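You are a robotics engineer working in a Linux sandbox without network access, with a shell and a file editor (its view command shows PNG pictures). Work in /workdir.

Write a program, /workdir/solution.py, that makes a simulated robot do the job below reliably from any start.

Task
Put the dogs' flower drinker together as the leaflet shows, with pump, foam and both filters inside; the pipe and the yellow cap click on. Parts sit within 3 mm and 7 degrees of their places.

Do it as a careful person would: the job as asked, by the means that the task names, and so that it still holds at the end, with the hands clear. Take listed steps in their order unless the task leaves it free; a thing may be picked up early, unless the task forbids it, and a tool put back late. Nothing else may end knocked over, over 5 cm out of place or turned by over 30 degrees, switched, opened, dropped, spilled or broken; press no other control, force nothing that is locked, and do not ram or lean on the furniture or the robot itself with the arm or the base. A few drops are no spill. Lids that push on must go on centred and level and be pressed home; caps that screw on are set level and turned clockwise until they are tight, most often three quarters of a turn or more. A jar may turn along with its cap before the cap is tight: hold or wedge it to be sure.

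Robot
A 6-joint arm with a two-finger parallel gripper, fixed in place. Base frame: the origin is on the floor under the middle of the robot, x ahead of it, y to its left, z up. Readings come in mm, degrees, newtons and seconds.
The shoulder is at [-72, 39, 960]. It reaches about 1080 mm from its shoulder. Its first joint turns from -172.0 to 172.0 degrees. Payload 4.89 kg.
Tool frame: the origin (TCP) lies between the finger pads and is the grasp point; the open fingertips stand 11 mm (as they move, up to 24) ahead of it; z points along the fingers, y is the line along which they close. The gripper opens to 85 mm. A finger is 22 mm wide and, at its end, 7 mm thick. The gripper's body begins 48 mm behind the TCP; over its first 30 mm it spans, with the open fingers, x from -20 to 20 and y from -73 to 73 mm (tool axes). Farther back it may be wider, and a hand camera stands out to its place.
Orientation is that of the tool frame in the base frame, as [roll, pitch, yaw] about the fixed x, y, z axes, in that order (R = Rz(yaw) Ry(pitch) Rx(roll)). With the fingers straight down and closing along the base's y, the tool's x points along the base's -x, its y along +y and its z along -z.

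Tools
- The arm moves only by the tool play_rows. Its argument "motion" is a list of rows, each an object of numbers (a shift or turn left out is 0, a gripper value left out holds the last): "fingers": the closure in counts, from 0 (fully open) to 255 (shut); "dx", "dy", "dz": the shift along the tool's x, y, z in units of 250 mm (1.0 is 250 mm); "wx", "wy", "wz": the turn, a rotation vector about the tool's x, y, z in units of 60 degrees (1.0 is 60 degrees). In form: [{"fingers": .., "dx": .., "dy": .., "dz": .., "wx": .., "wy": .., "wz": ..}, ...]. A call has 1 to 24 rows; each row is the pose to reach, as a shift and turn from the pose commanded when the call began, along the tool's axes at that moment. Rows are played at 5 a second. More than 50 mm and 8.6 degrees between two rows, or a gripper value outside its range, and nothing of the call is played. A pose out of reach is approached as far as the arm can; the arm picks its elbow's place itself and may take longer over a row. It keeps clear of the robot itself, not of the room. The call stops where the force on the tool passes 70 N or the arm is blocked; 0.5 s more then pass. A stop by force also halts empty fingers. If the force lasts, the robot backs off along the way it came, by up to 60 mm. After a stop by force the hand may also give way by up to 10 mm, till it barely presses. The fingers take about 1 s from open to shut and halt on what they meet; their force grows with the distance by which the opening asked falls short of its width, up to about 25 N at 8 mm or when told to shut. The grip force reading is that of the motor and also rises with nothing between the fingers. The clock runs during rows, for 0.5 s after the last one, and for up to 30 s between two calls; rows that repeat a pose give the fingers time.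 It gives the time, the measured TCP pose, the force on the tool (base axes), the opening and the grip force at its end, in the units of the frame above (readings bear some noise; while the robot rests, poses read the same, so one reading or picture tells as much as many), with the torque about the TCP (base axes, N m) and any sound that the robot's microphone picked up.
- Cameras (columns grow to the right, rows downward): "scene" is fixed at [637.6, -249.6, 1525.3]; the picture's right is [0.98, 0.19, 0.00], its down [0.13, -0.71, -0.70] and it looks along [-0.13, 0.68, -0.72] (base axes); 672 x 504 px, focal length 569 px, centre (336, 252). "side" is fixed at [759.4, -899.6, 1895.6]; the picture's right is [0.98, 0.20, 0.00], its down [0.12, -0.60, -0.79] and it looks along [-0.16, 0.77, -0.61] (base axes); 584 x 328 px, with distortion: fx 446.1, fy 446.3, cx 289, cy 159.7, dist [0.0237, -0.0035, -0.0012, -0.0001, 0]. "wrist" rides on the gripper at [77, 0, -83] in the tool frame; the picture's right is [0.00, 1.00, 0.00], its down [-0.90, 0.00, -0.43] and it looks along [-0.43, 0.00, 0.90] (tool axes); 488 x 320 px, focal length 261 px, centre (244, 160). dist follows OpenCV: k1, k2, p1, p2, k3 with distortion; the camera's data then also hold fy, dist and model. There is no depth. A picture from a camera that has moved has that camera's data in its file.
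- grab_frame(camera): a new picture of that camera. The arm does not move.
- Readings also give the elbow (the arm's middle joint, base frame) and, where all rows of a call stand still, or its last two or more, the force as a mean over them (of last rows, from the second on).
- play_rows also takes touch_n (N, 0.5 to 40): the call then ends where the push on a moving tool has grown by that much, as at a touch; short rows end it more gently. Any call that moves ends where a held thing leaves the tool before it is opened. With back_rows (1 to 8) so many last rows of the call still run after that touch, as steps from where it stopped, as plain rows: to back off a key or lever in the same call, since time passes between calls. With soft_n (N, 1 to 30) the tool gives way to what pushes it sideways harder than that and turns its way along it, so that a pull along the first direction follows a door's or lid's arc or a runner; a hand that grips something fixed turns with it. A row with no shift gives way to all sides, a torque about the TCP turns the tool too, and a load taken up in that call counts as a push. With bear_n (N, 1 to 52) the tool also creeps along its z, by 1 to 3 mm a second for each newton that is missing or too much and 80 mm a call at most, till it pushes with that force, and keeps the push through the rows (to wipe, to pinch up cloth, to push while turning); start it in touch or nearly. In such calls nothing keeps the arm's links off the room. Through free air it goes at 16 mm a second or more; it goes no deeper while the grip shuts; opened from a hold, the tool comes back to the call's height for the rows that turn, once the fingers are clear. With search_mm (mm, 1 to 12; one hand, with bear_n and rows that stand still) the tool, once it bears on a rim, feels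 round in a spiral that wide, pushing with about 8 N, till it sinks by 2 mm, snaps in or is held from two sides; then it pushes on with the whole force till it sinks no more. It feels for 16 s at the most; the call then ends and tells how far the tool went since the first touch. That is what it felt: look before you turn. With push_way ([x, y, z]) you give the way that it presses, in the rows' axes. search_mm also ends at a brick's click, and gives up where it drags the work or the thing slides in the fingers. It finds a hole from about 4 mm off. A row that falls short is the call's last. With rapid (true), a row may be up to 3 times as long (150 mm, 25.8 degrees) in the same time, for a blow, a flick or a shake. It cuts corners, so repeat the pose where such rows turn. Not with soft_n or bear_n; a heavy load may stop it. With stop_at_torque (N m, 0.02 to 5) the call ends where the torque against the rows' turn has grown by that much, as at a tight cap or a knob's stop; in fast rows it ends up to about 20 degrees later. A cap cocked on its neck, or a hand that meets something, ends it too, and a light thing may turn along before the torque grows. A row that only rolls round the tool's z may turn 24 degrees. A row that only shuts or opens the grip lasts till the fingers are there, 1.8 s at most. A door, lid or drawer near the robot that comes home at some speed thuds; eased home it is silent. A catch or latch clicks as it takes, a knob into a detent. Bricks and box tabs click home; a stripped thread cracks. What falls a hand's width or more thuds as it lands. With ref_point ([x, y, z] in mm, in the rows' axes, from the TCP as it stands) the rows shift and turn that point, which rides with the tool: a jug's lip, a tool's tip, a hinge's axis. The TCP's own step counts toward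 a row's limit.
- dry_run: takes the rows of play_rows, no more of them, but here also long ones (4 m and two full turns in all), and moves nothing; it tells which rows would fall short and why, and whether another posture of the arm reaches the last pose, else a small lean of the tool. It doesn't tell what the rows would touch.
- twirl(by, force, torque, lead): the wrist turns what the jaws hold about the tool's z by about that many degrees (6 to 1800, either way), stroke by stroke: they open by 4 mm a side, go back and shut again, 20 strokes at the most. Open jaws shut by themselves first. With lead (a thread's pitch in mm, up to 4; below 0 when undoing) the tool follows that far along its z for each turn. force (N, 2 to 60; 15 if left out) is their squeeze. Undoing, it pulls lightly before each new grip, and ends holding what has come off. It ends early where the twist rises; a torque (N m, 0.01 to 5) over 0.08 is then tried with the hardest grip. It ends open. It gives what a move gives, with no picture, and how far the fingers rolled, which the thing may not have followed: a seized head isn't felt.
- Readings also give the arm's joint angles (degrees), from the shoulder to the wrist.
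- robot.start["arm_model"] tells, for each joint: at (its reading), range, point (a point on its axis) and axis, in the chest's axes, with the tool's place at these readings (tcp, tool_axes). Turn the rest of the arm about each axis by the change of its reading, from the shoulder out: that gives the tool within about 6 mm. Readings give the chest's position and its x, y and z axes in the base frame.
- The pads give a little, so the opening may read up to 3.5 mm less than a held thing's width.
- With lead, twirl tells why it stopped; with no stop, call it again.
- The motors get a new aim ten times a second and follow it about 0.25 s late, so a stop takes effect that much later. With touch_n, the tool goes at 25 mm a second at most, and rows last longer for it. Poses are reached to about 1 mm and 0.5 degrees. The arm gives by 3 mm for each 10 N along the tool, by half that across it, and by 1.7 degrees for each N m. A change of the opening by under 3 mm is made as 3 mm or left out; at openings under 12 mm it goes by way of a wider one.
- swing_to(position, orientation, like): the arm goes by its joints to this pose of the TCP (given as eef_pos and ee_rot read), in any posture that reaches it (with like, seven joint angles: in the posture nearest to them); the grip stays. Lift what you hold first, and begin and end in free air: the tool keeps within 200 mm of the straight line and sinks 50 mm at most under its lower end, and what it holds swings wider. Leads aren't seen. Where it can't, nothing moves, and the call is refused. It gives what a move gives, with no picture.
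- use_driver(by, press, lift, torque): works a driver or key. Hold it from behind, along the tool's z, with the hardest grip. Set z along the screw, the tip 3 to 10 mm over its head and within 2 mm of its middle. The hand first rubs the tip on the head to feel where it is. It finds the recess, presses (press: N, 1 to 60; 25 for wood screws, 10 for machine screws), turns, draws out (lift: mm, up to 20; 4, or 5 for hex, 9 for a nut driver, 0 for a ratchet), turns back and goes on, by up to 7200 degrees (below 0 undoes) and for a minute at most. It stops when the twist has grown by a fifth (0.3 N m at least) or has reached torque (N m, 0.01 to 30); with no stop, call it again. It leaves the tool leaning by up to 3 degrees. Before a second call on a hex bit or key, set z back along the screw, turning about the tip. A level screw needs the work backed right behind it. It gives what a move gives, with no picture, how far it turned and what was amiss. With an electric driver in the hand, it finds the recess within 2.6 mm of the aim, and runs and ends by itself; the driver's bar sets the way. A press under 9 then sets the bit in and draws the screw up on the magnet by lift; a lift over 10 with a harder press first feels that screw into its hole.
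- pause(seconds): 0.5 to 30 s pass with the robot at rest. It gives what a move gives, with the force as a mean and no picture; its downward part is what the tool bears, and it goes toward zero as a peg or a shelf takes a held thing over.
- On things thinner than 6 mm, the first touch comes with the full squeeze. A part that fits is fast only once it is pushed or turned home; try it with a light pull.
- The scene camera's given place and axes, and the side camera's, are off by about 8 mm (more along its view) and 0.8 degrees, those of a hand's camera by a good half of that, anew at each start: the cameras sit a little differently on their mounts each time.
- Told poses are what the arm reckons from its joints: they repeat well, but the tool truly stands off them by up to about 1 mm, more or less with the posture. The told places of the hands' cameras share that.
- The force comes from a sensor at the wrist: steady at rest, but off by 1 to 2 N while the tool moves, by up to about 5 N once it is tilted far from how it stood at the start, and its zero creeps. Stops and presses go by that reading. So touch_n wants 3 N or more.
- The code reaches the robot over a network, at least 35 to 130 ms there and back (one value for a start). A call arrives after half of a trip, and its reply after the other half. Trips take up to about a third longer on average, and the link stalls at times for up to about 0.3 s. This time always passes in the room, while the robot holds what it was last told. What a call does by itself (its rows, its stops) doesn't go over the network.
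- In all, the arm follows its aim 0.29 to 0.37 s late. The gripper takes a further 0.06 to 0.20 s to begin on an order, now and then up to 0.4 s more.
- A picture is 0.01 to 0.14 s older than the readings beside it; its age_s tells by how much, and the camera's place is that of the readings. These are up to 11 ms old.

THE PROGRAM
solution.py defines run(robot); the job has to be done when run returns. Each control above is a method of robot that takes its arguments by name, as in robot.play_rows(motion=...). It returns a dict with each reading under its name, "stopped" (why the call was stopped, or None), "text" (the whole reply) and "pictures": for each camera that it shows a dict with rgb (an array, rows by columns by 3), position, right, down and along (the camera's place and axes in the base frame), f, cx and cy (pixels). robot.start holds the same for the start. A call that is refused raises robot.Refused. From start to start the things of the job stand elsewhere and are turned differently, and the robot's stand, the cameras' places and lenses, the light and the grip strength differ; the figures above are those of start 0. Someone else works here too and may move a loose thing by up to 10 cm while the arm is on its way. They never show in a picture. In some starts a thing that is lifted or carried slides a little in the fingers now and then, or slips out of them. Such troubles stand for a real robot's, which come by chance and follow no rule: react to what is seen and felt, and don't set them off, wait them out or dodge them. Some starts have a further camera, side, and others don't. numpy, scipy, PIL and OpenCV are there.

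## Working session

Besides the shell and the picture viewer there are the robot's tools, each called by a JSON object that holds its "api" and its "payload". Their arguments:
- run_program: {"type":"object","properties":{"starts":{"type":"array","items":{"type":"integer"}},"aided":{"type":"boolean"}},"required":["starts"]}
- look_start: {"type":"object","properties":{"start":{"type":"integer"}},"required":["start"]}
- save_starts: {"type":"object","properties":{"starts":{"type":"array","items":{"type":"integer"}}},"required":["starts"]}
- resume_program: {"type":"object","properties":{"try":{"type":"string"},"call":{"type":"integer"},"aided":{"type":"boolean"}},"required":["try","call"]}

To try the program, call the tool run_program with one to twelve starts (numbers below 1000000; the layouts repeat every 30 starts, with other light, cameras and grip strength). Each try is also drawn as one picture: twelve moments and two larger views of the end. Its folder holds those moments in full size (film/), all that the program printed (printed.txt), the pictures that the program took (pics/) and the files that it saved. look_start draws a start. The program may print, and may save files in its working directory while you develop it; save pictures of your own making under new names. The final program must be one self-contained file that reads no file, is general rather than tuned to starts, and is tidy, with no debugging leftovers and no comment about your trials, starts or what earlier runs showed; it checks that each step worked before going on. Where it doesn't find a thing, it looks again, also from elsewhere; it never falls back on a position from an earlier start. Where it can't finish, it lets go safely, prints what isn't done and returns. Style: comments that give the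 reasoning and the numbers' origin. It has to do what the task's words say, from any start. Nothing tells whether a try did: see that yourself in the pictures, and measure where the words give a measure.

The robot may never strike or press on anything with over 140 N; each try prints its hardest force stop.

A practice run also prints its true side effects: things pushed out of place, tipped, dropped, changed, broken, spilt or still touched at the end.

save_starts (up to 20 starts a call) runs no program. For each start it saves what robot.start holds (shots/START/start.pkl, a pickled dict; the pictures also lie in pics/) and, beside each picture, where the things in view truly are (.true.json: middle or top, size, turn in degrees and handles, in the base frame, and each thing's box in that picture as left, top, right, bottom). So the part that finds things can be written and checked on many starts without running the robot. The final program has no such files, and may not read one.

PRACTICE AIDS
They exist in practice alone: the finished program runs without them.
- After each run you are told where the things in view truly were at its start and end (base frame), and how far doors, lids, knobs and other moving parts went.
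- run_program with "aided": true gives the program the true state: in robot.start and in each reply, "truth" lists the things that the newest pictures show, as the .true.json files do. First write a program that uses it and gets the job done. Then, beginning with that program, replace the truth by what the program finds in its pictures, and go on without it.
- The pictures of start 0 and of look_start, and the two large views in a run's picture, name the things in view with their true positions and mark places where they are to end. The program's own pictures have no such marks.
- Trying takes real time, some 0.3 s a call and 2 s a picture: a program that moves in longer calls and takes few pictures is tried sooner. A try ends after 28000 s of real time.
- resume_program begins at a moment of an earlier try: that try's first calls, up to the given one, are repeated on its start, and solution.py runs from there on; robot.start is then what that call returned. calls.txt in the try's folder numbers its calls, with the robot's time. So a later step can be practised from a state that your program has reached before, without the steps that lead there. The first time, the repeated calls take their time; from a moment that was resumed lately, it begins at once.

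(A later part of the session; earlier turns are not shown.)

{"api": "run_program", "payload": {"starts": [4044,4038,4040,4042,4045,4047,4048,4035,4033,4049], "aided": true}}

```text
start 4044: the program ran to its end; ended at 497 s after 255 calls; force stops 0; side effects: none; picture: runs/049_start4044/film.png
truly, at the start (base frame, mm): drinker basin middle [734.0, 502.0, 771.0], turned -108.0 degrees; drinker pump middle [345.0, 625.0, 764.0], turned 13.0 degrees; filter foam middle [460.0, 562.0, 759.0], turned -43.0 degrees; filter pan middle [515.0, 693.0, 760.0], turned -41.0 degrees; charcoal filter middle [777.0, 261.0, 751.0], turned 37.0 degrees; charcoal filter middle [878.0, 253.0, 751.0], turned 40.0 degrees; drinking deck middle [982.0, 291.0, 755.0], turned -50.0 degrees; daisy ring middle [816.0, 191.0, 751.0], turned -173.0 degrees; riser pipe middle [504.0, 493.0, 753.0], turned -121.0 degrees; spout cap middle [863.0, 122.0, 752.0], turned 64.0 degrees
truly, at the end (base frame, mm): drinker basin middle [734.0, 502.0, 771.0], turned -108.0 degrees; drinker pump middle [737.0, 509.0, 768.0], turned -108.0 degrees; filter foam middle [752.0, 556.0, 763.0], turned -108.0 degrees; filter pan middle [735.0, 502.0, 810.0], turned -108.0 degrees; charcoal filter middle [719.0, 454.0, 806.0], turned 72.0 degrees; charcoal filter middle [750.0, 549.0, 806.0], turned 71.0 degrees; drinking deck middle [736.0, 502.0, 825.0], turned 68.0 degrees; daisy ring middle [735.0, 502.0, 843.0], turned -151.0 degrees; riser pipe middle [735.0, 501.0, 818.0], turned -116.0 degrees; spout cap middle [735.0, 501.0, 859.0], turned 99.0 degrees; drinker leaflet middle [924.0, 657.0, 873.0], turned -45.0 degrees; drinker parts tray middle [476.0, 648.0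, 748.0], turned -41.0 degrees; drinker parts tray middle [925.0, 243.0, 746.0], turned -50.0 degrees
[65] Trying again: the fingers met something at the pipe.
[120] Trying again: a move was stopped in row 1: the held thing left the tool; the commanded pose is now the measured one.
[255] The drinker is put together.
[255] cpu 77 calls 255

start 4038: the program ran to its end; ended at 520 s after 242 calls; force stops 0; side effects: none; picture: runs/049_start4038/film.png
truly, at the start (base frame, mm): drinker basin middle [729.0, 406.0, 771.0], turned 65.0 degrees; drinker pump middle [328.0, 550.0, 764.0], turned 129.0 degrees; filter foam middle [426.0, 506.0, 759.0], turned -41.0 degrees; filter pan middle [512.0, 629.0, 760.0], turned -41.0 degrees; charcoal filter middle [758.0, 182.0, 751.0], turned -43.0 degrees; charcoal filter middle [840.0, 190.0, 751.0], turned 40.0 degrees; drinking deck middle [947.0, 245.0, 755.0], turned -43.0 degrees; daisy ring middle [920.0, 106.0, 751.0], turned -43.0 degrees; riser pipe middle [421.0, 586.0, 753.0], turned -31.0 degrees; spout cap middle [778.0, 242.0, 752.0], turned -65.0 degrees; drinker parts tray middle [473.0, 584.0, 748.0], turned -41.0 degrees
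truly, at the end (base frame, mm): drinker basin middle [729.0, 406.0, 771.0], turned 65.0 degrees; drinker pump middle [726.0, 399.0, 768.0], turned 65.0 degrees; filter foam middle [704.0, 353.0, 763.0], turned -115.0 degrees; filter pan middle [729.0, 407.0, 810.0], turned -115.0 degrees; charcoal filter middle [708.0, 362.0, 806.0], turned 65.0 degrees; charcoal filter middle [750.0, 452.0, 806.0], turned 65.0 degrees; drinking deck middle [728.0, 408.0, 825.0], turned -113.0 degrees; daisy ring middle [728.0, 407.0, 843.0], turned -25.0 degrees; riser pipe middle [729.0, 407.0, 818.0], turned -167.0 degrees; spout cap middle [729.0, 407.0, 859.0], turned 14.0 degrees; drinker leaflet middle [832.0, 655.0, 873.0], turned -46.0 degrees; drinker parts tray middle [896.0, 190.0, 746.0], turned -43.0 degrees; drinker parts tray middle [473.0, 584.0, 748.0], turned -41.0 degrees
[242] The drinker is put together.
[242] cpu 64 calls 242

start 4040: the program ran to its end; ended at 445 s after 233 calls; force stops 0; side effects: none; picture: runs/049_start4040/film.png
truly, at the start (base frame, mm): drinker basin middle [642.0, 358.0, 771.0], turned -175.0 degrees; drinker pump middle [281.0, 489.0, 764.0], turned -43.0 degrees; filter foam middle [349.0, 426.0, 759.0], turned -43.0 degrees; filter pan middle [417.0, 537.0, 760.0], turned 146.0 degrees; charcoal filter middle [774.0, 125.0, 751.0], turned -141.0 degrees; charcoal filter middle [693.0, 114.0, 751.0], turned -60.0 degrees; drinking deck middle [896.0, 158.0, 755.0], turned -53.0 degrees; daisy ring middle [844.0, 26.0, 751.0], turned -53.0 degrees; riser pipe middle [377.0, 381.0, 753.0], turned 13.0 degrees; spout cap middle [734.0, 73.0, 752.0], turned -132.0 degrees; drinker parts tray middle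 [399.0, 502.0, 748.0], turned -43.0 degrees
truly, at the end (base frame, mm): drinker basin middle [642.0, 358.0, 771.0], turned -175.0 degrees; drinker pump middle [650.0, 359.0, 768.0], turned -175.0 degrees; filter foam middle [699.0, 363.0, 763.0], turned -175.0 degrees; filter pan middle [642.0, 357.0, 810.0], turned -175.0 degrees; charcoal filter middle [692.0, 362.0, 806.0], turned -175.0 degrees; charcoal filter middle [592.0, 353.0, 806.0], turned 6.0 degrees; drinking deck middle [641.0, 358.0, 825.0], turned 8.0 degrees; daisy ring middle [641.0, 358.0, 843.0], turned -41.0 degrees; riser pipe middle [642.0, 358.0, 818.0], turned -164.0 degrees; spout cap middle [642.0, 358.0, 859.0], turned -105.0 degrees; drinker leaflet middle [830.0, 540.0, 873.0], turned -48.0 degrees; drinker parts tray middle [399.0, 502.0, 748.0], turned -43.0 degrees; drinker parts tray middle [835.0, 113.0, 746.0], turned -53.0 degrees
[147] Trying again: a move was stopped in row 8: the held thing left the tool; the commanded pose is now the measured one.
[233] The drinker is put together.
[233] cpu 68 calls 233

start 4042: the program ran to its end; ended at 628 s after 358 calls; force stops 0; side effects: none; picture: runs/049_start4042/film.png
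truly, at the start (base frame, mm): drinker basin middle [710.0, 500.0, 771.0], turned 140.0 degrees; drinker pump middle [356.0, 642.0, 764.0], turned 165.0 degrees; filter foam middle [429.0, 551.0, 759.0], turned -166.0 degrees; filter pan middle [527.0, 697.0, 760.0], turned -45.0 degrees; charcoal filter middle [786.0, 256.0, 751.0], turned -58.0 degrees; charcoal filter middle [845.0, 290.0, 751.0], turned 56.0 degrees; drinking deck middle [985.0, 267.0, 755.0], turned -58.0 degrees; daisy ring middle [866.0, 211.0, 751.0], turned 34.0 degrees; riser pipe middle [645.0, 636.0, 753.0], turned 40.0 degrees; spout cap middle [867.0, 139.0, 752.0], turned 4.0 degrees
truly, at the end (base frame, mm): drinker basin middle [710.0, 500.0, 771.0], turned 140.0 degrees; drinker pump middle [716.0, 495.0, 768.0], turned 140.0 degrees; filter foam middle [755.0, 463.0, 763.0], turned 140.0 degrees; filter pan middle [710.0, 501.0, 810.0], turned -40.0 degrees; charcoal filter middle [671.0, 533.0, 806.0], turned -40.0 degrees; charcoal filter middle [749.0, 468.0, 806.0], turned -40.0 degrees; drinking deck middle [710.0, 502.0, 825.0], turned -41.0 degrees; daisy ring middle [710.0, 501.0, 843.0], turned 49.0 degrees; riser pipe middle [710.0, 501.0, 818.0], turned -168.0 degrees; spout cap middle [710.0, 501.0, 859.0], turned 32.0 degrees; drinker leaflet middle [828.0, 725.0, 873.0], turned -48.0 degrees; drinker parts tray middle [484.0, 654.0, 748.0], turned -45.0 degrees; drinker parts tray middle [921.0, 228.0, 746.0], turned -58.0 degrees
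[27] Trying again: the fingers got no good hold of the foam.
[200] Trying again: the pipe did not go home.
[358] The drinker is put together.
[358] cpu 88 calls 358

start 4045: the program ran to its end; ended at 466 s after 236 calls; force stops 0; side effects: none; picture: runs/049_start4045/film.png
truly, at the start (base frame, mm): drinker basin middle [649.0, 509.0, 771.0], turned -41.0 degrees; drinker pump middle [404.0, 549.0, 764.0], turned -75.0 degrees; filter foam middle [334.0, 628.0, 759.0], turned 77.0 degrees; filter pan middle [421.0, 780.0, 760.0], turned 41.0 degrees; charcoal filter middle [847.0, 202.0, 751.0], turned -23.0 degrees; charcoal filter middle [740.0, 210.0, 751.0], turned -122.0 degrees; drinking deck middle [897.0, 329.0, 755.0], turned -50.0 degrees; daisy ring middle [794.0, 266.0, 751.0], turned 33.0 degrees; riser pipe middle [450.0, 583.0, 756.0], turned 132.0 degrees; spout cap middle [784.0, 396.0, 752.0], turned -21.0 degrees; drinker parts tray middle [430.0, 703.0, 748.0], turned -47.0 degrees
truly, at the end (base frame, mm): drinker basin middle [649.0, 509.0, 771.0], turned -41.0 degrees; drinker pump middle [644.0, 514.0, 768.0], turned -41.0 degrees; filter foam middle [606.0, 546.0, 763.0], turned -41.0 degrees; filter pan middle [650.0, 509.0, 810.0], turned -41.0 degrees; charcoal filter middle [612.0, 542.0, 806.0], turned -41.0 degrees; charcoal filter middle [688.0, 477.0, 806.0], turned 139.0 degrees; drinking deck middle [651.0, 509.0, 825.0], turned -40.0 degrees; daisy ring middle [651.0, 508.0, 843.0], turned 48.0 degrees; riser pipe middle [650.0, 509.0, 818.0], turned -143.0 degrees; spout cap middle [651.0, 508.0, 859.0], turned 9.0 degrees; drinker leaflet middle [834.0, 753.0, 873.0], turned -50.0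 degrees; drinker parts tray middle [840.0, 281.0, 746.0], turned -50.0 degrees; drinker parts tray middle [430.0, 703.0, 748.0], turned -47.0 degrees
[147] Trying again: the fingers met something at the deck.
[236] The drinker is put together.
[236] cpu 73 calls 236

start 4047: the program ran to its end; ended at 449 s after 228 calls; force stops 0; side effects: none; picture: runs/049_start4047/film.png
truly, at the start (base frame, mm): drinker basin middle [559.0, 257.0, 771.0], turned -115.0 degrees; drinker pump middle [265.0, 470.0, 764.0], turned 54.0 degrees; filter foam middle [338.0, 429.0, 759.0], turned -129.0 degrees; filter pan middle [387.0, 539.0, 760.0], turned -40.0 degrees; charcoal filter middle [683.0, 129.0, 751.0], turned 19.0 degrees; charcoal filter middle [687.0, 41.0, 751.0], turned -49.0 degrees; drinking deck middle [833.0, 140.0, 755.0], turned -49.0 degrees; daisy ring middle [793.0, 4.0, 751.0], turned -49.0 degrees; riser pipe middle [388.0, 374.0, 753.0], turned 51.0 degrees; spout cap middle [748.0, 73.0, 752.0], turned 126.0 degrees; drinker parts tray middle [777.0, 90.0, 746.0], turned -49.0 degrees
truly, at the end (base frame, mm): drinker basin middle [559.0, 257.0, 771.0], turned -115.0 degrees; drinker pump middle [562.0, 265.0, 768.0], turned -114.0 degrees; filter foam middle [583.0, 309.0, 763.0], turned -115.0 degrees; filter pan middle [559.0, 257.0, 810.0], turned -115.0 degrees; charcoal filter middle [537.0, 211.0, 806.0], turned 66.0 degrees; charcoal filter middle [580.0, 303.0, 806.0], turned 65.0 degrees; drinking deck middle [558.0, 258.0, 825.0], turned -112.0 degrees; daisy ring middle [559.0, 257.0, 843.0], turned -25.0 degrees; riser pipe middle [559.0, 257.0, 818.0], turned -133.0 degrees; spout cap middle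 [559.0, 257.0, 859.0], turned 142.0 degrees; drinker parts tray middle [777.0, 90.0, 746.0], turned -49.0 degrees; drinker leaflet middle [798.0, 504.0, 873.0], turned -54.0 degrees; drinker parts tray middle [349.0, 493.0, 748.0], turned -40.0 degrees
[228] The drinker is put together.
[228] cpu 72 calls 228

start 4048: the program ran to its end; ended at 406 s after 218 calls; force stops 0; side effects: none; picture: runs/049_start4048/film.png
truly, at the start (base frame, mm): drinker basin middle [746.0, 381.0, 771.0], turned 38.0 degrees; drinker pump middle [364.0, 565.0, 764.0], turned 31.0 degrees; filter foam middle [450.0, 530.0, 759.0], turned -54.0 degrees; filter pan middle [513.0, 626.0, 760.0], turned -45.0 degrees; charcoal filter middle [749.0, 186.0, 751.0], turned -46.0 degrees; charcoal filter middle [816.0, 158.0, 751.0], turned 115.0 degrees; drinking deck middle [941.0, 239.0, 755.0], turned -46.0 degrees; daisy ring middle [907.0, 102.0, 751.0], turned -46.0 degrees; riser pipe middle [624.0, 508.0, 749.0], turned -135.0 degrees; spout cap middle [805.0, 281.0, 752.0], turned 42.0 degrees
truly, at the end (base frame, mm): drinker basin middle [746.0, 381.0, 771.0], turned 38.0 degrees; drinker pump middle [740.0, 376.0, 768.0], turned 39.0 degrees; filter foam middle [701.0, 345.0, 763.0], turned -141.0 degrees; filter pan middle [746.0, 381.0, 810.0], turned -141.0 degrees; charcoal filter middle [785.0, 412.0, 806.0], turned 38.0 degrees; charcoal filter middle [707.0, 349.0, 806.0], turned -141.0 degrees; drinking deck middle [745.0, 381.0, 825.0], turned 37.0 degrees; daisy ring middle [745.0, 381.0, 843.0], turned -52.0 degrees; riser pipe middle [746.0, 381.0, 818.0], turned -141.0 degrees; spout cap middle [746.0, 381.0, 859.0],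 turned 62.0 degrees; drinker leaflet middle [946.0, 566.0, 873.0], turned -46.0 degrees; drinker parts tray middle [887.0, 187.0, 746.0], turned -46.0 degrees; drinker parts tray middle [470.0, 583.0, 748.0], turned -45.0 degrees
[218] The drinker is put together.
[218] cpu 62 calls 218

start 4035: the program ran to its end; ended at 424 s after 212 calls; force stops 0; side effects: none; picture: runs/049_start4035/film.png
truly, at the start (base frame, mm): drinker basin middle [619.0, 526.0, 771.0], turned -75.0 degrees; drinker pump middle [251.0, 688.0, 764.0], turned -45.0 degrees; filter foam middle [293.0, 641.0, 759.0], turned -24.0 degrees; filter pan middle [421.0, 682.0, 760.0], turned 142.0 degrees; charcoal filter middle [665.0, 324.0, 751.0], turned -69.0 degrees; charcoal filter middle [736.0, 296.0, 751.0], turned -20.0 degrees; drinking deck middle [842.0, 364.0, 755.0], turned -46.0 degrees; daisy ring middle [807.0, 227.0, 751.0], turned -46.0 degrees; riser pipe middle [336.0, 600.0, 753.0], turned 10.0 degrees; spout cap middle [732.0, 196.0, 752.0], turned 123.0 degrees; drinker parts tray middle [788.0, 313.0, 746.0], turned -46.0 degrees
truly, at the end (base frame, mm): drinker basin middle [619.0, 526.0, 771.0], turned -75.0 degrees; drinker pump middle [617.0, 533.0, 768.0], turned -74.0 degrees; filter foam middle [604.0, 582.0, 763.0], turned -75.0 degrees; filter pan middle [619.0, 525.0, 810.0], turned 105.0 degrees; charcoal filter middle [606.0, 573.0, 806.0], turned -77.0 degrees; charcoal filter middle [632.0, 476.0, 806.0], turned 105.0 degrees; drinking deck middle [618.0, 526.0, 825.0], turned -73.0 degrees; daisy ring middle [619.0, 526.0, 843.0], turned -33.0 degrees; riser pipe middle [619.0, 525.0, 818.0], turned -154.0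 degrees; spout cap middle [619.0, 525.0, 859.0], turned 149.0 degrees; drinker leaflet middle [789.0, 728.0, 873.0], turned -43.0 degrees; drinker parts tray middle [788.0, 313.0, 746.0], turned -46.0 degrees; drinker parts tray middle [370.0, 696.0, 748.0], turned -45.0 degrees
[212] The drinker is put together.
[212] cpu 66 calls 212

start 4033: the program ran to its end; ended at 441 s after 223 calls; force stops 0; side effects: none; picture: runs/049_start4033/film.png
truly, at the start (base frame, mm): drinker basin middle [713.0, 460.0, 771.0], turned 36.0 degrees; drinker pump middle [355.0, 634.0, 764.0], turned -9.0 degrees; filter foam middle [441.0, 512.0, 759.0], turned -23.0 degrees; filter pan middle [498.0, 720.0, 760.0], turned 21.0 degrees; charcoal filter middle [857.0, 117.0, 751.0], turned -56.0 degrees; charcoal filter middle [786.0, 221.0, 751.0], turned -81.0 degrees; drinking deck middle [924.0, 318.0, 755.0], turned -43.0 degrees; daisy ring middle [896.0, 179.0, 751.0], turned -43.0 degrees; riser pipe middle [616.0, 623.0, 753.0], turned -155.0 degrees; spout cap middle [824.0, 278.0, 752.0], turned 10.0 degrees
truly, at the end (base frame, mm): drinker basin middle [712.0, 461.0, 771.0], turned 36.0 degrees; drinker pump middle [707.0, 456.0, 768.0], turned 36.0 degrees; filter foam middle [666.0, 427.0, 763.0], turned 36.0 degrees; filter pan middle [713.0, 461.0, 810.0], turned 36.0 degrees; charcoal filter middle [753.0, 490.0, 806.0], turned 36.0 degrees; charcoal filter middle [673.0, 432.0, 806.0], turned -144.0 degrees; drinking deck middle [713.0, 462.0, 825.0], turned 39.0 degrees; daisy ring middle [713.0, 461.0, 843.0], turned -54.0 degrees; riser pipe middle [713.0, 461.0, 818.0], turned -120.0 degrees; spout cap middle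 [713.0, 461.0, 859.0], turned 24.0 degrees; drinker parts tray middle [873.0, 264.0, 746.0], turned -43.0 degrees; drinker leaflet middle [896.0, 698.0, 873.0], turned -50.0 degrees; drinker parts tray middle [479.0, 663.0, 748.0], turned -52.0 degrees
[223] The drinker is put together.
[223] cpu 68 calls 223

start 4049: the program ran to its end; ended at 571 s after 264 calls; force stops 0; side effects: none; picture: runs/049_start4049/film.png
truly, at the start (base frame, mm): drinker basin middle [537.0, 261.0, 771.0], turned 151.0 degrees; drinker pump middle [254.0, 470.0, 764.0], turned 101.0 degrees; filter foam middle [303.0, 373.0, 759.0], turned 144.0 degrees; filter pan middle [386.0, 534.0, 760.0], turned 158.0 degrees; charcoal filter middle [653.0, 123.0, 751.0], turned 37.0 degrees; charcoal filter middle [690.0, 74.0, 751.0], turned -50.0 degrees; drinking deck middle [818.0, 127.0, 755.0], turned -49.0 degrees; daisy ring middle [736.0, -53.0, 751.0], turned 14.0 degrees; riser pipe middle [392.0, 378.0, 753.0], turned -23.0 degrees; spout cap middle [743.0, 51.0, 752.0], turned 140.0 degrees; drinker parts tray middle [368.0, 476.0, 748.0], turned -41.0 degrees; drinker leaflet middle [786.0, 520.0, 873.0], turned -44.0 degrees
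truly, at the end (base frame, mm): drinker basin middle [537.0, 261.0, 771.0], turned 151.0 degrees; drinker pump middle [544.0, 258.0, 768.0], turned 151.0 degrees; filter foam middle [588.0, 234.0, 763.0], turned -29.0 degrees; filter pan middle [538.0, 262.0, 810.0], turned 151.0 degrees; charcoal filter middle [494.0, 286.0, 806.0], turned 151.0 degrees; charcoal filter middle [581.0, 238.0, 806.0], turned -29.0 degrees; drinking deck middle [538.0, 262.0, 825.0], turned -23.0 degrees; daisy ring middle [537.0, 262.0, 843.0], turned 67.0 degrees; riser pipe middle [537.0, 262.0, 818.0], turned -123.0 degrees; spout cap middle [538.0, 262.0, 859.0], turned 159.0 degrees; drinker parts tray middle [368.0, 476.0, 748.0], turned -41.0 degrees; drinker parts tray middle [762.0, 78.0, 746.0], turned -49.0 degrees; drinker leaflet middle [786.0, 520.0, 873.0], turned -44.0 degrees
[104] Trying again: a move was stopped in row 17: the held thing left the tool; the commanded pose is now the measured one.
[216] Trying again: the daisy does not sit right.
[264] The drinker is put together.
[264] cpu 107 calls 264
```

```bash
cd /workdir && for s in 4044 4038 4040 4042 4045 4047 4048 4035 4033 4049; do echo == $s $(grep ASKEW runs/049_start$s/debug.txt); sed -n '/REVIEW/,$p' runs/049_start$s/debug.txt | grep -E "seated|nudge" | sed -E 's/ c[0-9.]+ v[0-9.]+ at \[[^]]*\]//' | cut -c1-150; done; echo; sed -n '/ASKEW/,/REVIEW/p' runs/049_start4049/debug.txt | cut -c1-170
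```

```text
== 4044 ======== ASKEW -6
[243] seated deck m0.99 s0.99 err [-1.8 -0.7 -0.7] tilt 0/0 [-0.   0.2 -0.4  0.   0.2 -5.7]
[243] nudge deck [-0.   0.2 73.6  0.   0.2 -5.7] 7.040847933913966 [-18.3  -0.   -0. ]
[246] nudged deck [ 0.3 -0.3  0.6 -0.1  0.3 -0.2]
[251] seated deck m0.92 s0.92 err [-3.1 -0.3 -1.1] tilt 0/1 [-0.1  2.2 -0.8  1.2  0.6 -3.5]
[255] seated daisy m0.87 s0.94 err [-1.3 -0.2 -1.5] tilt 0/1 [-0.   0.4 -1.2 -0.6  0.7  1.9]
== 4038 ======== ASKEW 12
[219] seated deck m0.99 s0.99 err [-1.  -1.5 -1.4] tilt 0/1 [-0.2 -0.2 -0.3 -0.1 -0.6 10.3]
[219] nudge deck [-0.2 -0.2 73.7 -0.1 -0.6 10.3] 12.132507829449182 [-24.5  -0.    0. ]
[222] nudged deck [-0.7 -0.  -0.3  0.1 -0.2 -0.2]
[227] seated deck m0.92 s0.92 err [-1.  -1.6 -1.3] tilt 0/0 [ 0.2  1.2 -0.1  0.3 -0.4  1.5]
[231] seated daisy m0.82 s0.90 err [-1.2 -1.  -1.5] tilt 0/1 [-0.5 -0.  -0.3  0.2 -1.2 -5.9]
[242] seated daisy m0.81 s0.88 err [-1.5 -1.2 -0.2] tilt 0/1 [-0.9  0.2  1.   0.6  0.9 -0.3]
== 4040 ======== ASKEW 7
[210] seated deck m0.98 s0.98 err [-0.6  0.7 -0.5] tilt 0/0 [-0.1 -0.1 -0.2 -0.2 -0.1  7.4]
[210] nudge deck [-0.1 -0.1 73.8 -0.2 -0.1  7.4] 8.795677575629824 [95.1  0.   0. ]
[213] nudged deck [-0.6 -0.2 -0.2  0.2  0.1 -0.1]
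[218] seated deck m0.85 s0.85 err [-0.3  0.9 -0.4] tilt 0/1 [ 0.9  1.8 -0.2 -0.2 -0.8  2.5]
[222] seated daisy m0.82 s0.89 err [-1.   0.2 -0.2] tilt 0/0 [-0.  -0.4  0.1 -0.   0.4 -4.8]
[233] seated daisy m0.82 s0.89 err [-1.1  0.2  0.1] tilt 0/0 [ 0.4 -0.1  0.4  0.2 -0.4 -1.3]
== 4042 ======== ASKEW -6
[335] seated deck m0.99 s0.99 err [ 1.2  0.3 -1.1] tilt 0/0 [-0.1 -0.  -0.3  0.   0.3 -6. ]
[335] nudge deck [-0.1 -0.  73.7  0.   0.3 -6. ] 7.121636741954163 [49.5  0.   0. ]
[338] nudged deck [-0.1  0.1  0.1 -0.1  0.3  0.3]
[343] seated deck m0.99 s0.99 err [ 0.8 -0.6 -1.3] tilt 0/0 [ 1.1 -0.7 -0.5 -0.4 -0.  -1. ]
[347] seated daisy m0.73 s0.79 err [ 0.6 -0.2 -0.9] tilt 0/1 [-0.4  0.8 -0.2 -0.6  1.1  5.1]
[358] seated daisy m0.76 s0.83 err [ 1.4 -0.9 -0.8] tilt 0/1 [-1.1  0.7  0.   0.2 -0.6 -1. ]
== 4045 ======== ASKEW 5
[213] seated deck m1.00 s1.00 err [ 2.1  0.7 -0.1] tilt 0/1 [ 0.3 -0.1 -0.2  0.1  0.6  5.5]
[213] nudge deck [ 0.3 -0.1 73.8  0.1  0.6  5.5] 6.452694005049793 [49.2  0.   0. ]
[216] nudged deck [ 1.5  0.4  0.2  0.1 -0.  -0. ]
[221] seated deck m0.99 s0.99 err [ 1.2  0.4 -0. ] tilt 0/0 [ 0.6 -0.3 -0.1 -0.1  0.1  0.7]
[225] seated daisy m0.80 s0.87 err [ 1.5 -0.1 -0.2] tilt 0/2 [-0.3 -0.7 -0.2  1.3  1.1 -4.2]
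[236] seated daisy m0.75 s0.81 err [0.5 0.2 0.6] tilt 0/1 [ 0.6 -1.5  0.5 -0.4  1.  -1. ]
== 4047 ======== ASKEW 7
[205] seated deck m1.00 s1.00 err [-1.2 -1.5 -1.4] tilt 0/0 [-0.2 -0.  -0.5 -0.2 -0.2  7.1]
[205] nudge deck [-0.2 -0.  73.5 -0.2 -0.2  7.1] 8.534369813062796 [-24.5  -0.    0. ]
[208] nudged deck [ 0.7  0.8  0.4 -0.1 -0.1 -0.3]
[213] seated deck m0.88 s0.88 err [-0.9 -1.2 -1.2] tilt 0/0 [-1.6 -2.4 -0.2  0.   0.   2.3]
[217] seated daisy m0.84 s0.91 err [-0.3 -1.5 -0.8] tilt 0/1 [ 0.1  0.2  0.1 -0.6  0.4 -5.8]
[228] seated daisy m0.89 s0.96 err [-1.1 -1.4 -0.3] tilt 0/1 [ 0.9  0.7  0.6 -0.2 -0.7 -0.6]
== 4048 ======== ASKEW -5
[195] seated deck m0.99 s0.99 err [ 0.4 -0.2 -1. ] tilt 0/0 [-0.2 -0.1 -0.4  0.2  0.2 -5.1]
[195] nudge deck [-0.2 -0.1 73.6  0.2  0.2 -5.1] 5.9363824110434535 [-51.5   0.    0. ]
[198] nudged deck [ 0.4  0.9 -0.8  0.1  0.2 -0.2]
[203] seated deck m0.91 s0.91 err [ 0.1 -0.4 -0.9] tilt 0/0 [-0.6  1.3 -0.3  0.2 -0.1 -1.1]
[207] seated daisy m0.89 s0.96 err [ 0.8 -0.3 -1.1] tilt 0/1 [ 0.6 -0.2 -0.4  0.9 -0.9  4.1]
[218] seated daisy m0.82 s0.89 err [ 0.6 -0.  -0.9] tilt 0/2 [ 0.5 -0.1 -0.2  0.1 -1.6  0.1]
== 4035 ======== ASKEW 7
[201] seated deck m0.94 s0.94 err [-0.6 -2.  -0.5] tilt 0/1 [0.3 0.2 0.3 0.3 0.6 5.6]
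[201] nudge deck [ 0.3  0.2 74.3  0.3  0.6  5.6] 6.875076770010438 [14.9  0.   0. ]
[204] nudged deck [-0.6  0.8  0.7  0.1 -0.1  0.1]
[209] seated deck m0.81 s0.81 err [-0.7 -1.4 -0.4] tilt 0/0 [-1.6 -1.4  0.4  0.3  0.1  2.1]
[212] seated daisy m0.81 s0.88 err [-1.1 -1.4 -1.5] tilt 0/1 [-0.1  0.5 -0.7  0.7  1.  -2.7]
== 4033 ======== ASKEW 8
[201] seated deck m0.99 s0.99 err [-0.4 -1.1 -1.4] tilt 0/0 [-0.1  0.  -0.7  0.2 -0.1  7.1]
[201] nudge deck [-0.1  0.  73.3  0.2 -0.1  7.1] 8.562427417773947 [-53.6   0.    0. ]
[204] nudged deck [-0.2 -0.7  0.2 -0.2 -0.1 -0.1]
[209] seated deck m0.88 s0.88 err [-1.3 -1.4 -0.7] tilt 0/0 [ 0.3  1.9  0.   0.1 -0.1  3.1]
[212] seated daisy m0.86 s0.93 err [-0.9 -1.4 -0.9] tilt 0/1 [-0.2 -0.1 -0.2  0.5 -0.9 -4.1]
[223] seated daisy m0.85 s0.90 err [-0.1 -1.  -0.2] tilt 0/1 [ 0.1 -1.1  0.5 -0.8  0.5 -0.5]
== 4049 ======== ASKEW 7
[260] seated deck m0.99 s0.99 err [ 0.1  0.6 -1. ] tilt 0/1 [-0.2  0.1 -0.2 -0.4 -0.5 -0.1]
[264] seated daisy m0.85 s0.92 err [ 0.   0.1 -1.3] tilt 0/1 [ 0.5  0.9 -0.5 -0.1  0.7 -0.4]

======== ASKEW 7
[171] close deck m0.99 s0.99 c1.43 v0.98 at [817.9 128.  755.2] err [-0.1  1.   0.2] tilt 0/0
[173] settle deck m0.98 s0.98 c1.35 v0.98 at [817.9 128.  754.2] err [-0.1  1.  -0.8] tilt 0/0 free 0.96 [-0.  -0.   0.3 -0.   0.1 -0. ] True
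[176] grip deck 43.9 [11. -0. -0.] [ 0.5 -0.1 -0.2] 0
[180] held slid deck m0.71 s0.89 c1.43 v0.60 at [537.7 262.2 888.9] err [-0.3  0.2 -0.1] tilt 0/0 [-0.1  0.5 -0.4 -0.  -0.1  0.2] firm 0.89
[180] follow pan m0.10 s0.85 c1.43 v0.09 at [536.9 261.8 809.7] err [-1.1  0.8 -0.3] tilt 0/0 [ 0.9  0.4  0.  -0.   0.   0.1]
[182] down deck [ -0.4  -0.2 -18.5  -0.   -0.2   0.1] 0.3  True
[185] down deck [ -0.6  -0.8 -18.5  -0.1   0.1  -0. ] 0.3  True
[187] down deck [  3.8  -0.2 -13.3   0.1  -0.5  -0. ] 0.3  True
[189] down deck [ 2.3 -0.  -0.2  0.1 -0.2 -0. ] -0.5  True
[196] close daisy m1.00 s1.00 c1.22 v1.00 at [736.3 -52.  750.2] err [ 0.3  1.  -0.8] tilt 0/0
[198] settle daisy m0.99 s0.99 c1.24 v1.00 at [736.1 -52.1 750.2] err [ 0.1  0.9 -0.8] tilt 0/0 free 1.00 [-0.   0.  -0.2  0.   0.  -0. ] True
[201] grip daisy 57.1 [-8.3 -0.   0. ] [ 0.1 -0.1  0.5] 0.0
[204] held slid daisy m0.86 s0.86 c1.11 v0.98 at [538.3 262.5 885.3] err [ 0.3  0.5 -0.7] tilt 0/0 [-1.1  0.1 -0.5  0.  -0.  -0. ] firm 0.86
[204] follow deck m0.82 s0.98 c1.39 v0.63 at [536.1 260.4 824.6] err [-0.9  0.4 -0.4] tilt 0/0 [ 0.9  2.1  0.4 -0.  -0.   7.2]
[206] down daisy [ -1.1   0.  -14.7   0.1  -0.   -0.3] 0.8  True
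[209] down daisy [  0.4  -0.6 -14.7   0.   -0.1  -0.2] 0.8  True
[211] down daisy [-4.  -0.3 -0.1  0.3 -0.   0.2] 0.1  True
[216] follow deck m0.70 s0.70 c1.39 v0.80 at [549.3 258.  824.5] err [11.3 -4.  -0.5] tilt 0/0 [-12.7  -4.2   0.2  -0.   -0.    6. ]
[216] rival daisy m0.42 s0.42 c1.28 v1.00 at [548.8 258.1 842.2] err [10.8 -3.9 -0.8] tilt 0/1 [ 0.7  0.  -0.1 -0.6 -1.2 16.3]
[216] seated daisy m0.35 s0.35 c1.29 v1.00 at [549.6 257.6 840.2] err [11.6 -4.4 -2.8] tilt 0/1 [-0.4  0.2 -2.  -0.  -0.6  7. ]
[216] !! Trying again: the daisy does not sit right.
[218] close daisy m0.73 s0.73 c1.12 v0.95 at [538.  262.6 840.5] err [-0.   0.6 -2.5] tilt 0/1
[221] examine above daisy m0.96 s0.96 c1.09 v0.99 at [537.7 262.4 842.1] err [-0.3  0.4 -0.9] tilt 0/1
[223] examine daisy m0.90 s0.90 c1.10 v0.99 at [538.  262.5 842.2] err [ 0.   0.5 -0.8] tilt 0/1
[225] settle daisy m0.94 s0.94 c1.09 v0.99 at [538.  262.3 842.2] err [ 0.   0.3 -0.8] tilt 0/1 free 0.92 [-0.  -0.1 18.  -0.8  0.1  0. ] False
[228] grip daisy 57.1 [37.1 -0.4 -0.7] [ 0.1 -0.3  0.5] 0.0
[232] held slid daisy m0.87 s0.87 c1.14 v0.93 at [549.4 258.8 883.9] err [ 0.4  0.8 -0.1] tilt 1/0 [-0.6  0.5 -0.3  0.  -0.   0. ] firm 0.87
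[232] follow deck m0.90 s0.99 c1.35 v0.68 at [537.8 263.1 824.3] err [-0.2  1.1 -0.7] tilt 0/0 [12.6 -0.3  0.1 -0.1 -0.   0. ]
[234] down daisy [ 0.4  0.4 -0.2 -0.3  0.2  0.1] 0.1  True
[239] follow deck m0.98 s0.98 c1.43 v0.84 at [537.8 262.8 824.6] err [-0.2  0.8 -0.4] tilt 0/0 [-0.1  0.3  0.4 -0.   0.  -0.1]
[239] rival daisy m0.92 s0.92 c1.10 v1.00 at [536.9 262.  843.5] err [-1.1  0.   0.5] tilt 0/1 [ 0.6  1.2  1.3  0.9 -0.7 -0.8]
[239] seated daisy m0.92 s0.92 c1.10 v1.00 at [536.9 262.  843.5] err [-1.1  0.   0.5] tilt 0/1 [ 0.6  1.2  1.3  0.9 -0.7 -0.8]
[241] close cap m0.96 s0.96 c1.43 v1.00 at [742.5  51.6 751.6] err [-0.5  0.6 -0.4] tilt 0/2
[243] settle cap m0.94 s0.94 c1.43 v1.00 at [742.3  51.5 751.7] err [-0.7  0.5 -0.3] tilt 0/0 free 0.95 [ 0.1  0.2 -0.4  1.4 -0.6 -0. ] True
[246] grip cap 22.8 [1.2 0.  0. ] [ 0.2 -0.1 -0.1] 0
[249] held slid cap m0.85 s0.91 c1.08 v0.70 at [538.1 263.8 885.7] err [ 1.1  0.8 -2.3] tilt 0/0 [-1.8  0.2 -0.5 -0.   0.   0. ] firm 0.91
[249] follow deck m0.75 s0.98 c1.43 v0.57 at [538.2 262.8 824.4] err [ 0.2  0.8 -0.6] tilt 0/0 [-0.4 -0.1  0.1 -0.   0.   0.1]
[251] down cap [-0.3 -0.5  0.7 -0.1 -0.2  0. ] -0.9 snap True
[257] follow deck m0.94 s0.94 c1.43 v0.84 at [537.9 262.8 824.1] err [-0.1  0.8 -0.9] tilt 0/0 [ 0.3  0.  -0.2 -0.  -0.  -0. ]
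[257] rival cap m0.00 s0.00 c0.00 v0.00 at [537.9 262.8 857.7] err [-0.1  0.8 -1.3] tilt 0/0 [ 0. -0.  0.  0.  0. -0.]
[257] seated cap m0.86 s0.86 c1.35 v1.00 at [537.3 262.5 858.9] err [-0.7  0.5 -0.1] tilt 0/1 [ 0.6  0.6  1.1  0.2 -1.   0. ]
======== REVIEW
```

```bash
cd /workdir && grep -nE "pipe|follow|!!" runs/049_start4042/debug.txt | sed -n 1,90p | cut -c1-165
```

```text
15:[17] survey pipe m0.81 s0.81 c1.33 v0.81 at [648.4 631.9 752.5] err [ 3.4 -4.1 -0.5] tilt 93/93
24:[27] !! Trying again: the fingers got no good hold of the foam.
29:[41] follow basin m0.71 s0.90 c1.74 v0.59 at [711.2 499.9 770.1] err [ 1.2 -0.1 -0.9] tilt 0/0 [ 0.6 -0.5 -0.1 -0.  -0.   0. ]
31:[50] follow basin m0.84 s0.84 c1.90 v0.80 at [711.1 500.  770.3] err [ 1.1 -0.  -0.7] tilt 0/0 [ 0.2  0.1  0.1  0.1 -0.1 -0.1]
38:[60] follow basin m0.54 s0.93 c1.94 v0.44 at [711.2 499.7 770.1] err [ 1.2 -0.3 -0.9] tilt 0/0 [-0.3  0.1 -0.2 -0.   0.   0.1]
40:[69] follow basin m0.78 s0.87 c1.91 v0.67 at [711.1 499.4 770.6] err [ 1.1 -0.6 -0.4] tilt 0/0 [-0.2  0.3  0.3  0.1  0.  -0. ]
43:[71] close pipe m0.99 s0.99 c1.30 v1.00 at [643.7 638.  752.8] err [ 0.7 -1.   0.8] tilt 93/92
44:[73] settle pipe m0.90 s0.90 c1.26 v1.00 at [643.7 637.8 752. ] err [ 0.7 -1.2 -0. ] tilt 93/93 free 0.95 [ 0.1 -0.  -0.  -0.  -1.6  0. ] True
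45:[76] grip pipe 19.7 [38.  -0.2  0. ] [-0.2 -0.1  0.8] 30.0
46:[84] close pipe m0.93 s0.93 c1.28 v1.00 at [496.4 581.  753.5] err [ 1.4 -0.   1.5] tilt 93/92
47:[86] settle pipe m0.90 s0.90 c1.38 v1.00 at [497.2 580.4 752. ] err [ 2.2 -0.6 -0. ] tilt 93/93 free 0.88 [ 0.7 -0.  -0.  -0.  -1.9  0. ] True
48:[89] grip pipe 19.1 [123.9  43.2  -0. ] [-0.2  0.   0. ] 72.0
49:[93] held slid pipe m0.59 s0.78 c0.75 v0.79 at [713.6 497.4 860.4] err [0.6 1.4 3.4] tilt 1/1 [ 1.2 -0.9  2.6 -0.2  1.2 -0.3] firm 0.57
50:[93] follow basin m0.42 s0.90 c2.17 v0.35 at [711.1 499.6 770.1] err [ 1.1 -0.4 -0.9] tilt 0/0 [ 0.2 -0.2 -0.2  0.  -0.  -0.1]
51:[95] down pipe [ 4.4 -0.4 -3.5 -0.1  0.1 -0.2] 0.2  True
52:[97] down pipe [ 3.   0.4 -5.   0.3 -0.1  0.3] 0.3  True
53:[99] down pipe [ 4.4 -0.3 -3.6 -0.5  0.1  0.1] -0.2  True
54:[101] down pipe [ 4.1  0.6 -3.6  0.3  0.1 -0.1] -0.2  True
55:[103] down pipe [ 3.6 -0.8 -4.1  0.3  0.1 -0.1] 0.2  True
56:[105] down pipe [ 4.6  0.  -3.3 -0.3 -0.1  0.1] -0.3  True
57:[107] down pipe [ 4.2 -0.5 -3.4  0.2 -0.1 -0.2] -0.3  True
58:[109] down pipe [ 2.8 -0.2 -5.  -0.   0.2  0.2] 0.5  True
59:[111] down pipe [ 5.8 -0.2 -3.1 -0.4 -0.2 -0.1] -0.4  True
60:[113] down pipe [ 3.5  1.1 -4.6  0.5  0.5 -0.1] 0.2  True
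61:[115] down pipe [ 2.7 -1.  -5.3 -0.1  0.   0.1] 0.7  True
62:[117] down pipe [ 5.   0.9 -3.3 -0.  -0.6  0.2] 0.1  True
63:[119] down pipe [ 5.4 -0.7 -3.3  0.   0.  -0.4] 0.5  True
64:[121] down pipe [ 2.5 -0.6 -5.1 -0.   0.7  0.3] -0.6  True
65:[123] down pipe [ 7.  -0.3 -3.   0.2 -0.6 -0.3] 0.2  True
66:[125] down pipe [ 2.6  0.6 -5.1 -0.   0.6  0.3] -0.8  True
67:[127] down pipe [ 2.2 -0.6 -6.3 -0.1 -0.2 -0.1] 0.1  True
68:[129] down pipe [ 5.6  1.  -3.2  0.1 -0.2 -0. ] -0.8  True
69:[131] down pipe [ 6.7 -0.7 -2.8 -0.2  0.1 -0.3] 0.5  True
70:[133] down pipe [ 4.9  1.1 -3.4  0.2  0.3  0.1] 0.5  True
71:[135] down pipe [ 4.5 -1.4 -3.6 -0.1 -0.2 -0. ] -0.4  True
72:[137] down pipe [ 3.8  1.5 -4.2  0.4  0.3  0.2] 0.5  True
73:[139] down pipe [ 3.6 -1.9 -5.1 -0.6  0.2  0.1] -1.1  True
74:[143] held slid pipe m0.79 s0.83 c1.00 v0.71 at [711.7 498.5 861.9] err [ 1.7 -0.5  3.9] tilt 2/0 [ 1.7 -0.   0.8  0.1 -0.1  0.1] firm 0.73
75:[143] follow basin m0.42 s0.85 c2.14 v0.37 at [711.3 499.6 770. ] err [ 1.3 -0.4 -1. ] tilt 0/0 [-0.2 -0.2 -0.2  0.  -0.  -0. ]
76:[145] down pipe [ 5.1 -0.5 -3.9  0.2 -0.2  0.1] -0.1  True
77:[147] down pipe [ 4.  -0.5 -4.3 -0.2  0.4 -0.3] -0.8  True
78:[149] down pipe [ 4.7  0.6 -4.   0.3 -0.2  0.1] -0.4  True
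79:[151] down pipe [ 4.4  0.6 -4.2 -0.3 -0.  -0. ] 0.3  True
80:[153] down pipe [ 4.1 -0.7 -4.2 -0.3  0.2  0. ] -0.1  True
81:[155] down pipe [ 5.1  1.  -3.9  0.4 -0.2 -0.1] 0.4  True
82:[157] down pipe [ 5.  -1.  -3.7 -0.1 -0.2  0.2] 0.2  True
83:[159] down pipe [ 3.7 -0.5 -5.2  0.1  0.6 -0.3] -0.4  True
84:[161] down pipe [ 5.8  0.1 -3.1  0.1 -0.5  0.3] 0.1  True
85:[163] down pipe [ 3.8  1.3 -5.2  0.1  0.6  0.1] -0.5  True
86:[165] down pipe [ 3.6 -0.8 -6.1 -0.2 -0.2 -0.2] 0.0  True
87:[167] down pipe [ 5.5  0.5 -2.8  0.1 -0.   0.1] -0.8  True
88:[169] down pipe [ 5.7 -1.  -2.6 -0.  -0.   0.1] 0.0  True
89:[171] down pipe [ 3.  -0.4 -6.4  0.1  0.1  0.1] 0.7  True
90:[173] down pipe [ 6.3  0.3 -2.4  0.  -0.   0. ] -1.4  True
91:[175] down pipe [ 3.4  0.7 -5.8 -0.2 -0.1 -0.2] -0.5  True
92:[177] down pipe [ 2.9 -0.9 -7.   0.   0.3  0. ] 0.2  True
93:[179] down pipe [ 6.2  0.7 -2.6  0.1 -0.5 -0. ] -0.3  True
94:[181] down pipe [ 6.7 -0.5 -2.3  0.  -0.   0. ] 0.1  True
95:[183] down pipe [ 5.   1.5 -3.1  0.2  0.3  0.1] -0.8  True
96:[185] down pipe [ 4.9 -1.3 -3.7 -0.5  0.1  0.1] 0.1  True
97:[187] down pipe [ 4.3  1.6 -4.2  0.6  0.1 -0.1] -0.7  True
98:[189] down pipe [ 3.8 -1.9 -5.3 -0.5  0.1  0.1] 0.2  True
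100:[198] follow basin m0.79 s0.79 c1.83 v0.79 at [711.8 499.3 769.5] err [ 1.8 -0.7 -1.5] tilt 0/0 [-0.5 -0.1 -0.8  0.  -0.   0.1]
101:[200] follow basin m0.82 s0.86 c2.00 v0.72 at [711.4 499.6 770.2] err [ 1.4 -0.4 -0.8] tilt 0/0 [ 0.5  0.1 -0.   0.  -0.  -0.1]
102:[200] !! Trying again: the pipe did not go home.
103:[202] close pipe m0.92 s0.92 c1.30 v1.00 at [496.5 583.5 753.5] err [ 0.5 -0.5  1.5] tilt 93/92
104:[204] settle pipe m0.88 s0.88 c1.33 v1.00 at [496.6 583.2 752. ] err [ 0.6 -0.8 -0. ] tilt 93/93 free 0.91 [-1.5 -0.  -0.1 -0.  -0.9  0. ] True
105:[207] grip pipe 19.1 [-56.7 -38.2   0. ] [ 0.   0.3 -0.2] 73.0
106:[212] held slid pipe m0.77 s0.97 c0.83 v0.72 at [713.4 500.  860.2] err [ 1.4  0.  -0.8] tilt 0/2 [ 0.6 -0.7  1.1 -0.2  1.5  0.5] firm 0.90
107:[212] follow basin m0.75 s0.75 c2.27 v0.89 at [710.9 499.8 770. ] err [ 0.9 -0.2 -1. ] tilt 0/0 [ 0.6  0.2 -0.2  0.1 -0.1 -0.1]
108:[214] down pipe [-1.3 -0.1 -0.9  0.1 -0.  -0. ] -0.2  True
109:[215] push pipe [ 0.5 -0.  -0.5  0.1 -1.  -0.1] 15.5 snap
110:[221] follow basin m0.83 s0.83 c1.98 v0.85 at [710.7 499.3 770.2] err [ 0.7 -0.7 -0.8] tilt 0/0 [-0.2  0.6 -0.   0.2 -0.1  0.1]
111:[221] rival pipe m0.00 s0.00 c0.00 v0.00 at [710.6 499.2 817.2] err [ 0.6 -0.8 -0.8] tilt 0/0 [ 0. -0.  0.  0.  0. -0.]
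112:[221] seated pipe m0.81 s0.81 c1.08 v1.00 at [710.6 499.6 817.8] err [ 0.6 -0.4 -0.2] tilt 0/0 [ 0.4 -0.2  0.6  0.1 -0.2  0. ]
117:[231] follow basin m0.11 s1.00 c2.20 v0.09 at [711.2 499.1 770.2] err [ 1.2 -0.9 -0.8] tilt 0/0 [-0.6 -0.3 -0.  -0.   0.  -0. ]
125:[249] follow pan m0.64 s0.97 c1.24 v0.50 at [710.4 500.2 809.7] err [ 1.4  0.2 -0.3] tilt 0/0 [ 0.8 -0.7 -0.1 -0.   0.  -0. ]
127:[258] follow pan m0.97 s0.97 c1.23 v0.90 at [710.4 500.  810.1] err [ 1.4 -0.   0.1] tilt 0/0 [-0.1  0.2  0.4 -0.1 -0.1 -0. ]
134:[269] follow pan m0.64 s0.92 c1.43 v0.52 at [710.2 500.1 810.5] err [1.2 0.1 0.5] tilt 0/0 [ 0.2  0.1  0.7 -0.   0.1 -0. ]
136:[278] follow pan m0.93 s0.93 c1.20 v0.87 at [710.7 499.2 809.7] err [ 1.7 -0.8 -0.3] tilt 0/0 [-0.9  0.3  0.  -0.   0.1 -0.1]
144:[289] follow pan m0.16 s1.00 c1.43 v0.12 at [709.6 499.3 809.5] err [ 0.6 -0.7 -0.5] tilt 0/0 [ 0.9  0.6 -0.3 -0.  -0.   0.1]
150:[306] follow deck m0.84 s0.99 c1.43 v0.64 at [711.5 500.3 824.4] err [ 1.5  0.3 -0.6] tilt 0/0 [ 0.1 -1.3  0.2 -0.  -0.  -5.9]
152:[313] follow deck m0.99 s0.99 c1.43 v0.82 at [711.2 500.4 824. ] err [ 1.2  0.4 -1. ] tilt 0/0 [ 0.2  0.1 -0.3  0.   0.  -5.9]
159:[323] follow deck m0.96 s0.99 c1.42 v0.72 at [711.4 500.6 824.2] err [ 1.4  0.6 -0.8] tilt 0/0 [ 0.1 -0.3 -0.1 -0.   0.  -5.9]
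162:[332] follow deck m1.00 s1.00 c1.43 v0.82 at [711.2 500.3 824.1] err [ 1.2  0.3 -0.9] tilt 0/0 [-0.1  0.4 -0.1  0.  -0.  -5.9]
172:[347] follow deck m0.99 s0.99 c1.43 v0.82 at [711.  501.6 824.1] err [ 1.  -0.4 -0.9] tilt 0/0 [ 1.  -0.8 -0.2  0.  -0.  -1. ]
177:[358] follow deck m1.00 s1.00 c1.43 v0.82 at [711.  501.4 824.1] err [ 1.  -0.6 -0.9] tilt 0/0 [-0.1  0.1 -0.1  0.  -0.  -0.9]
180:[358] !! The drinker is put together.
181:[358] !! cpu 88 calls 358
```

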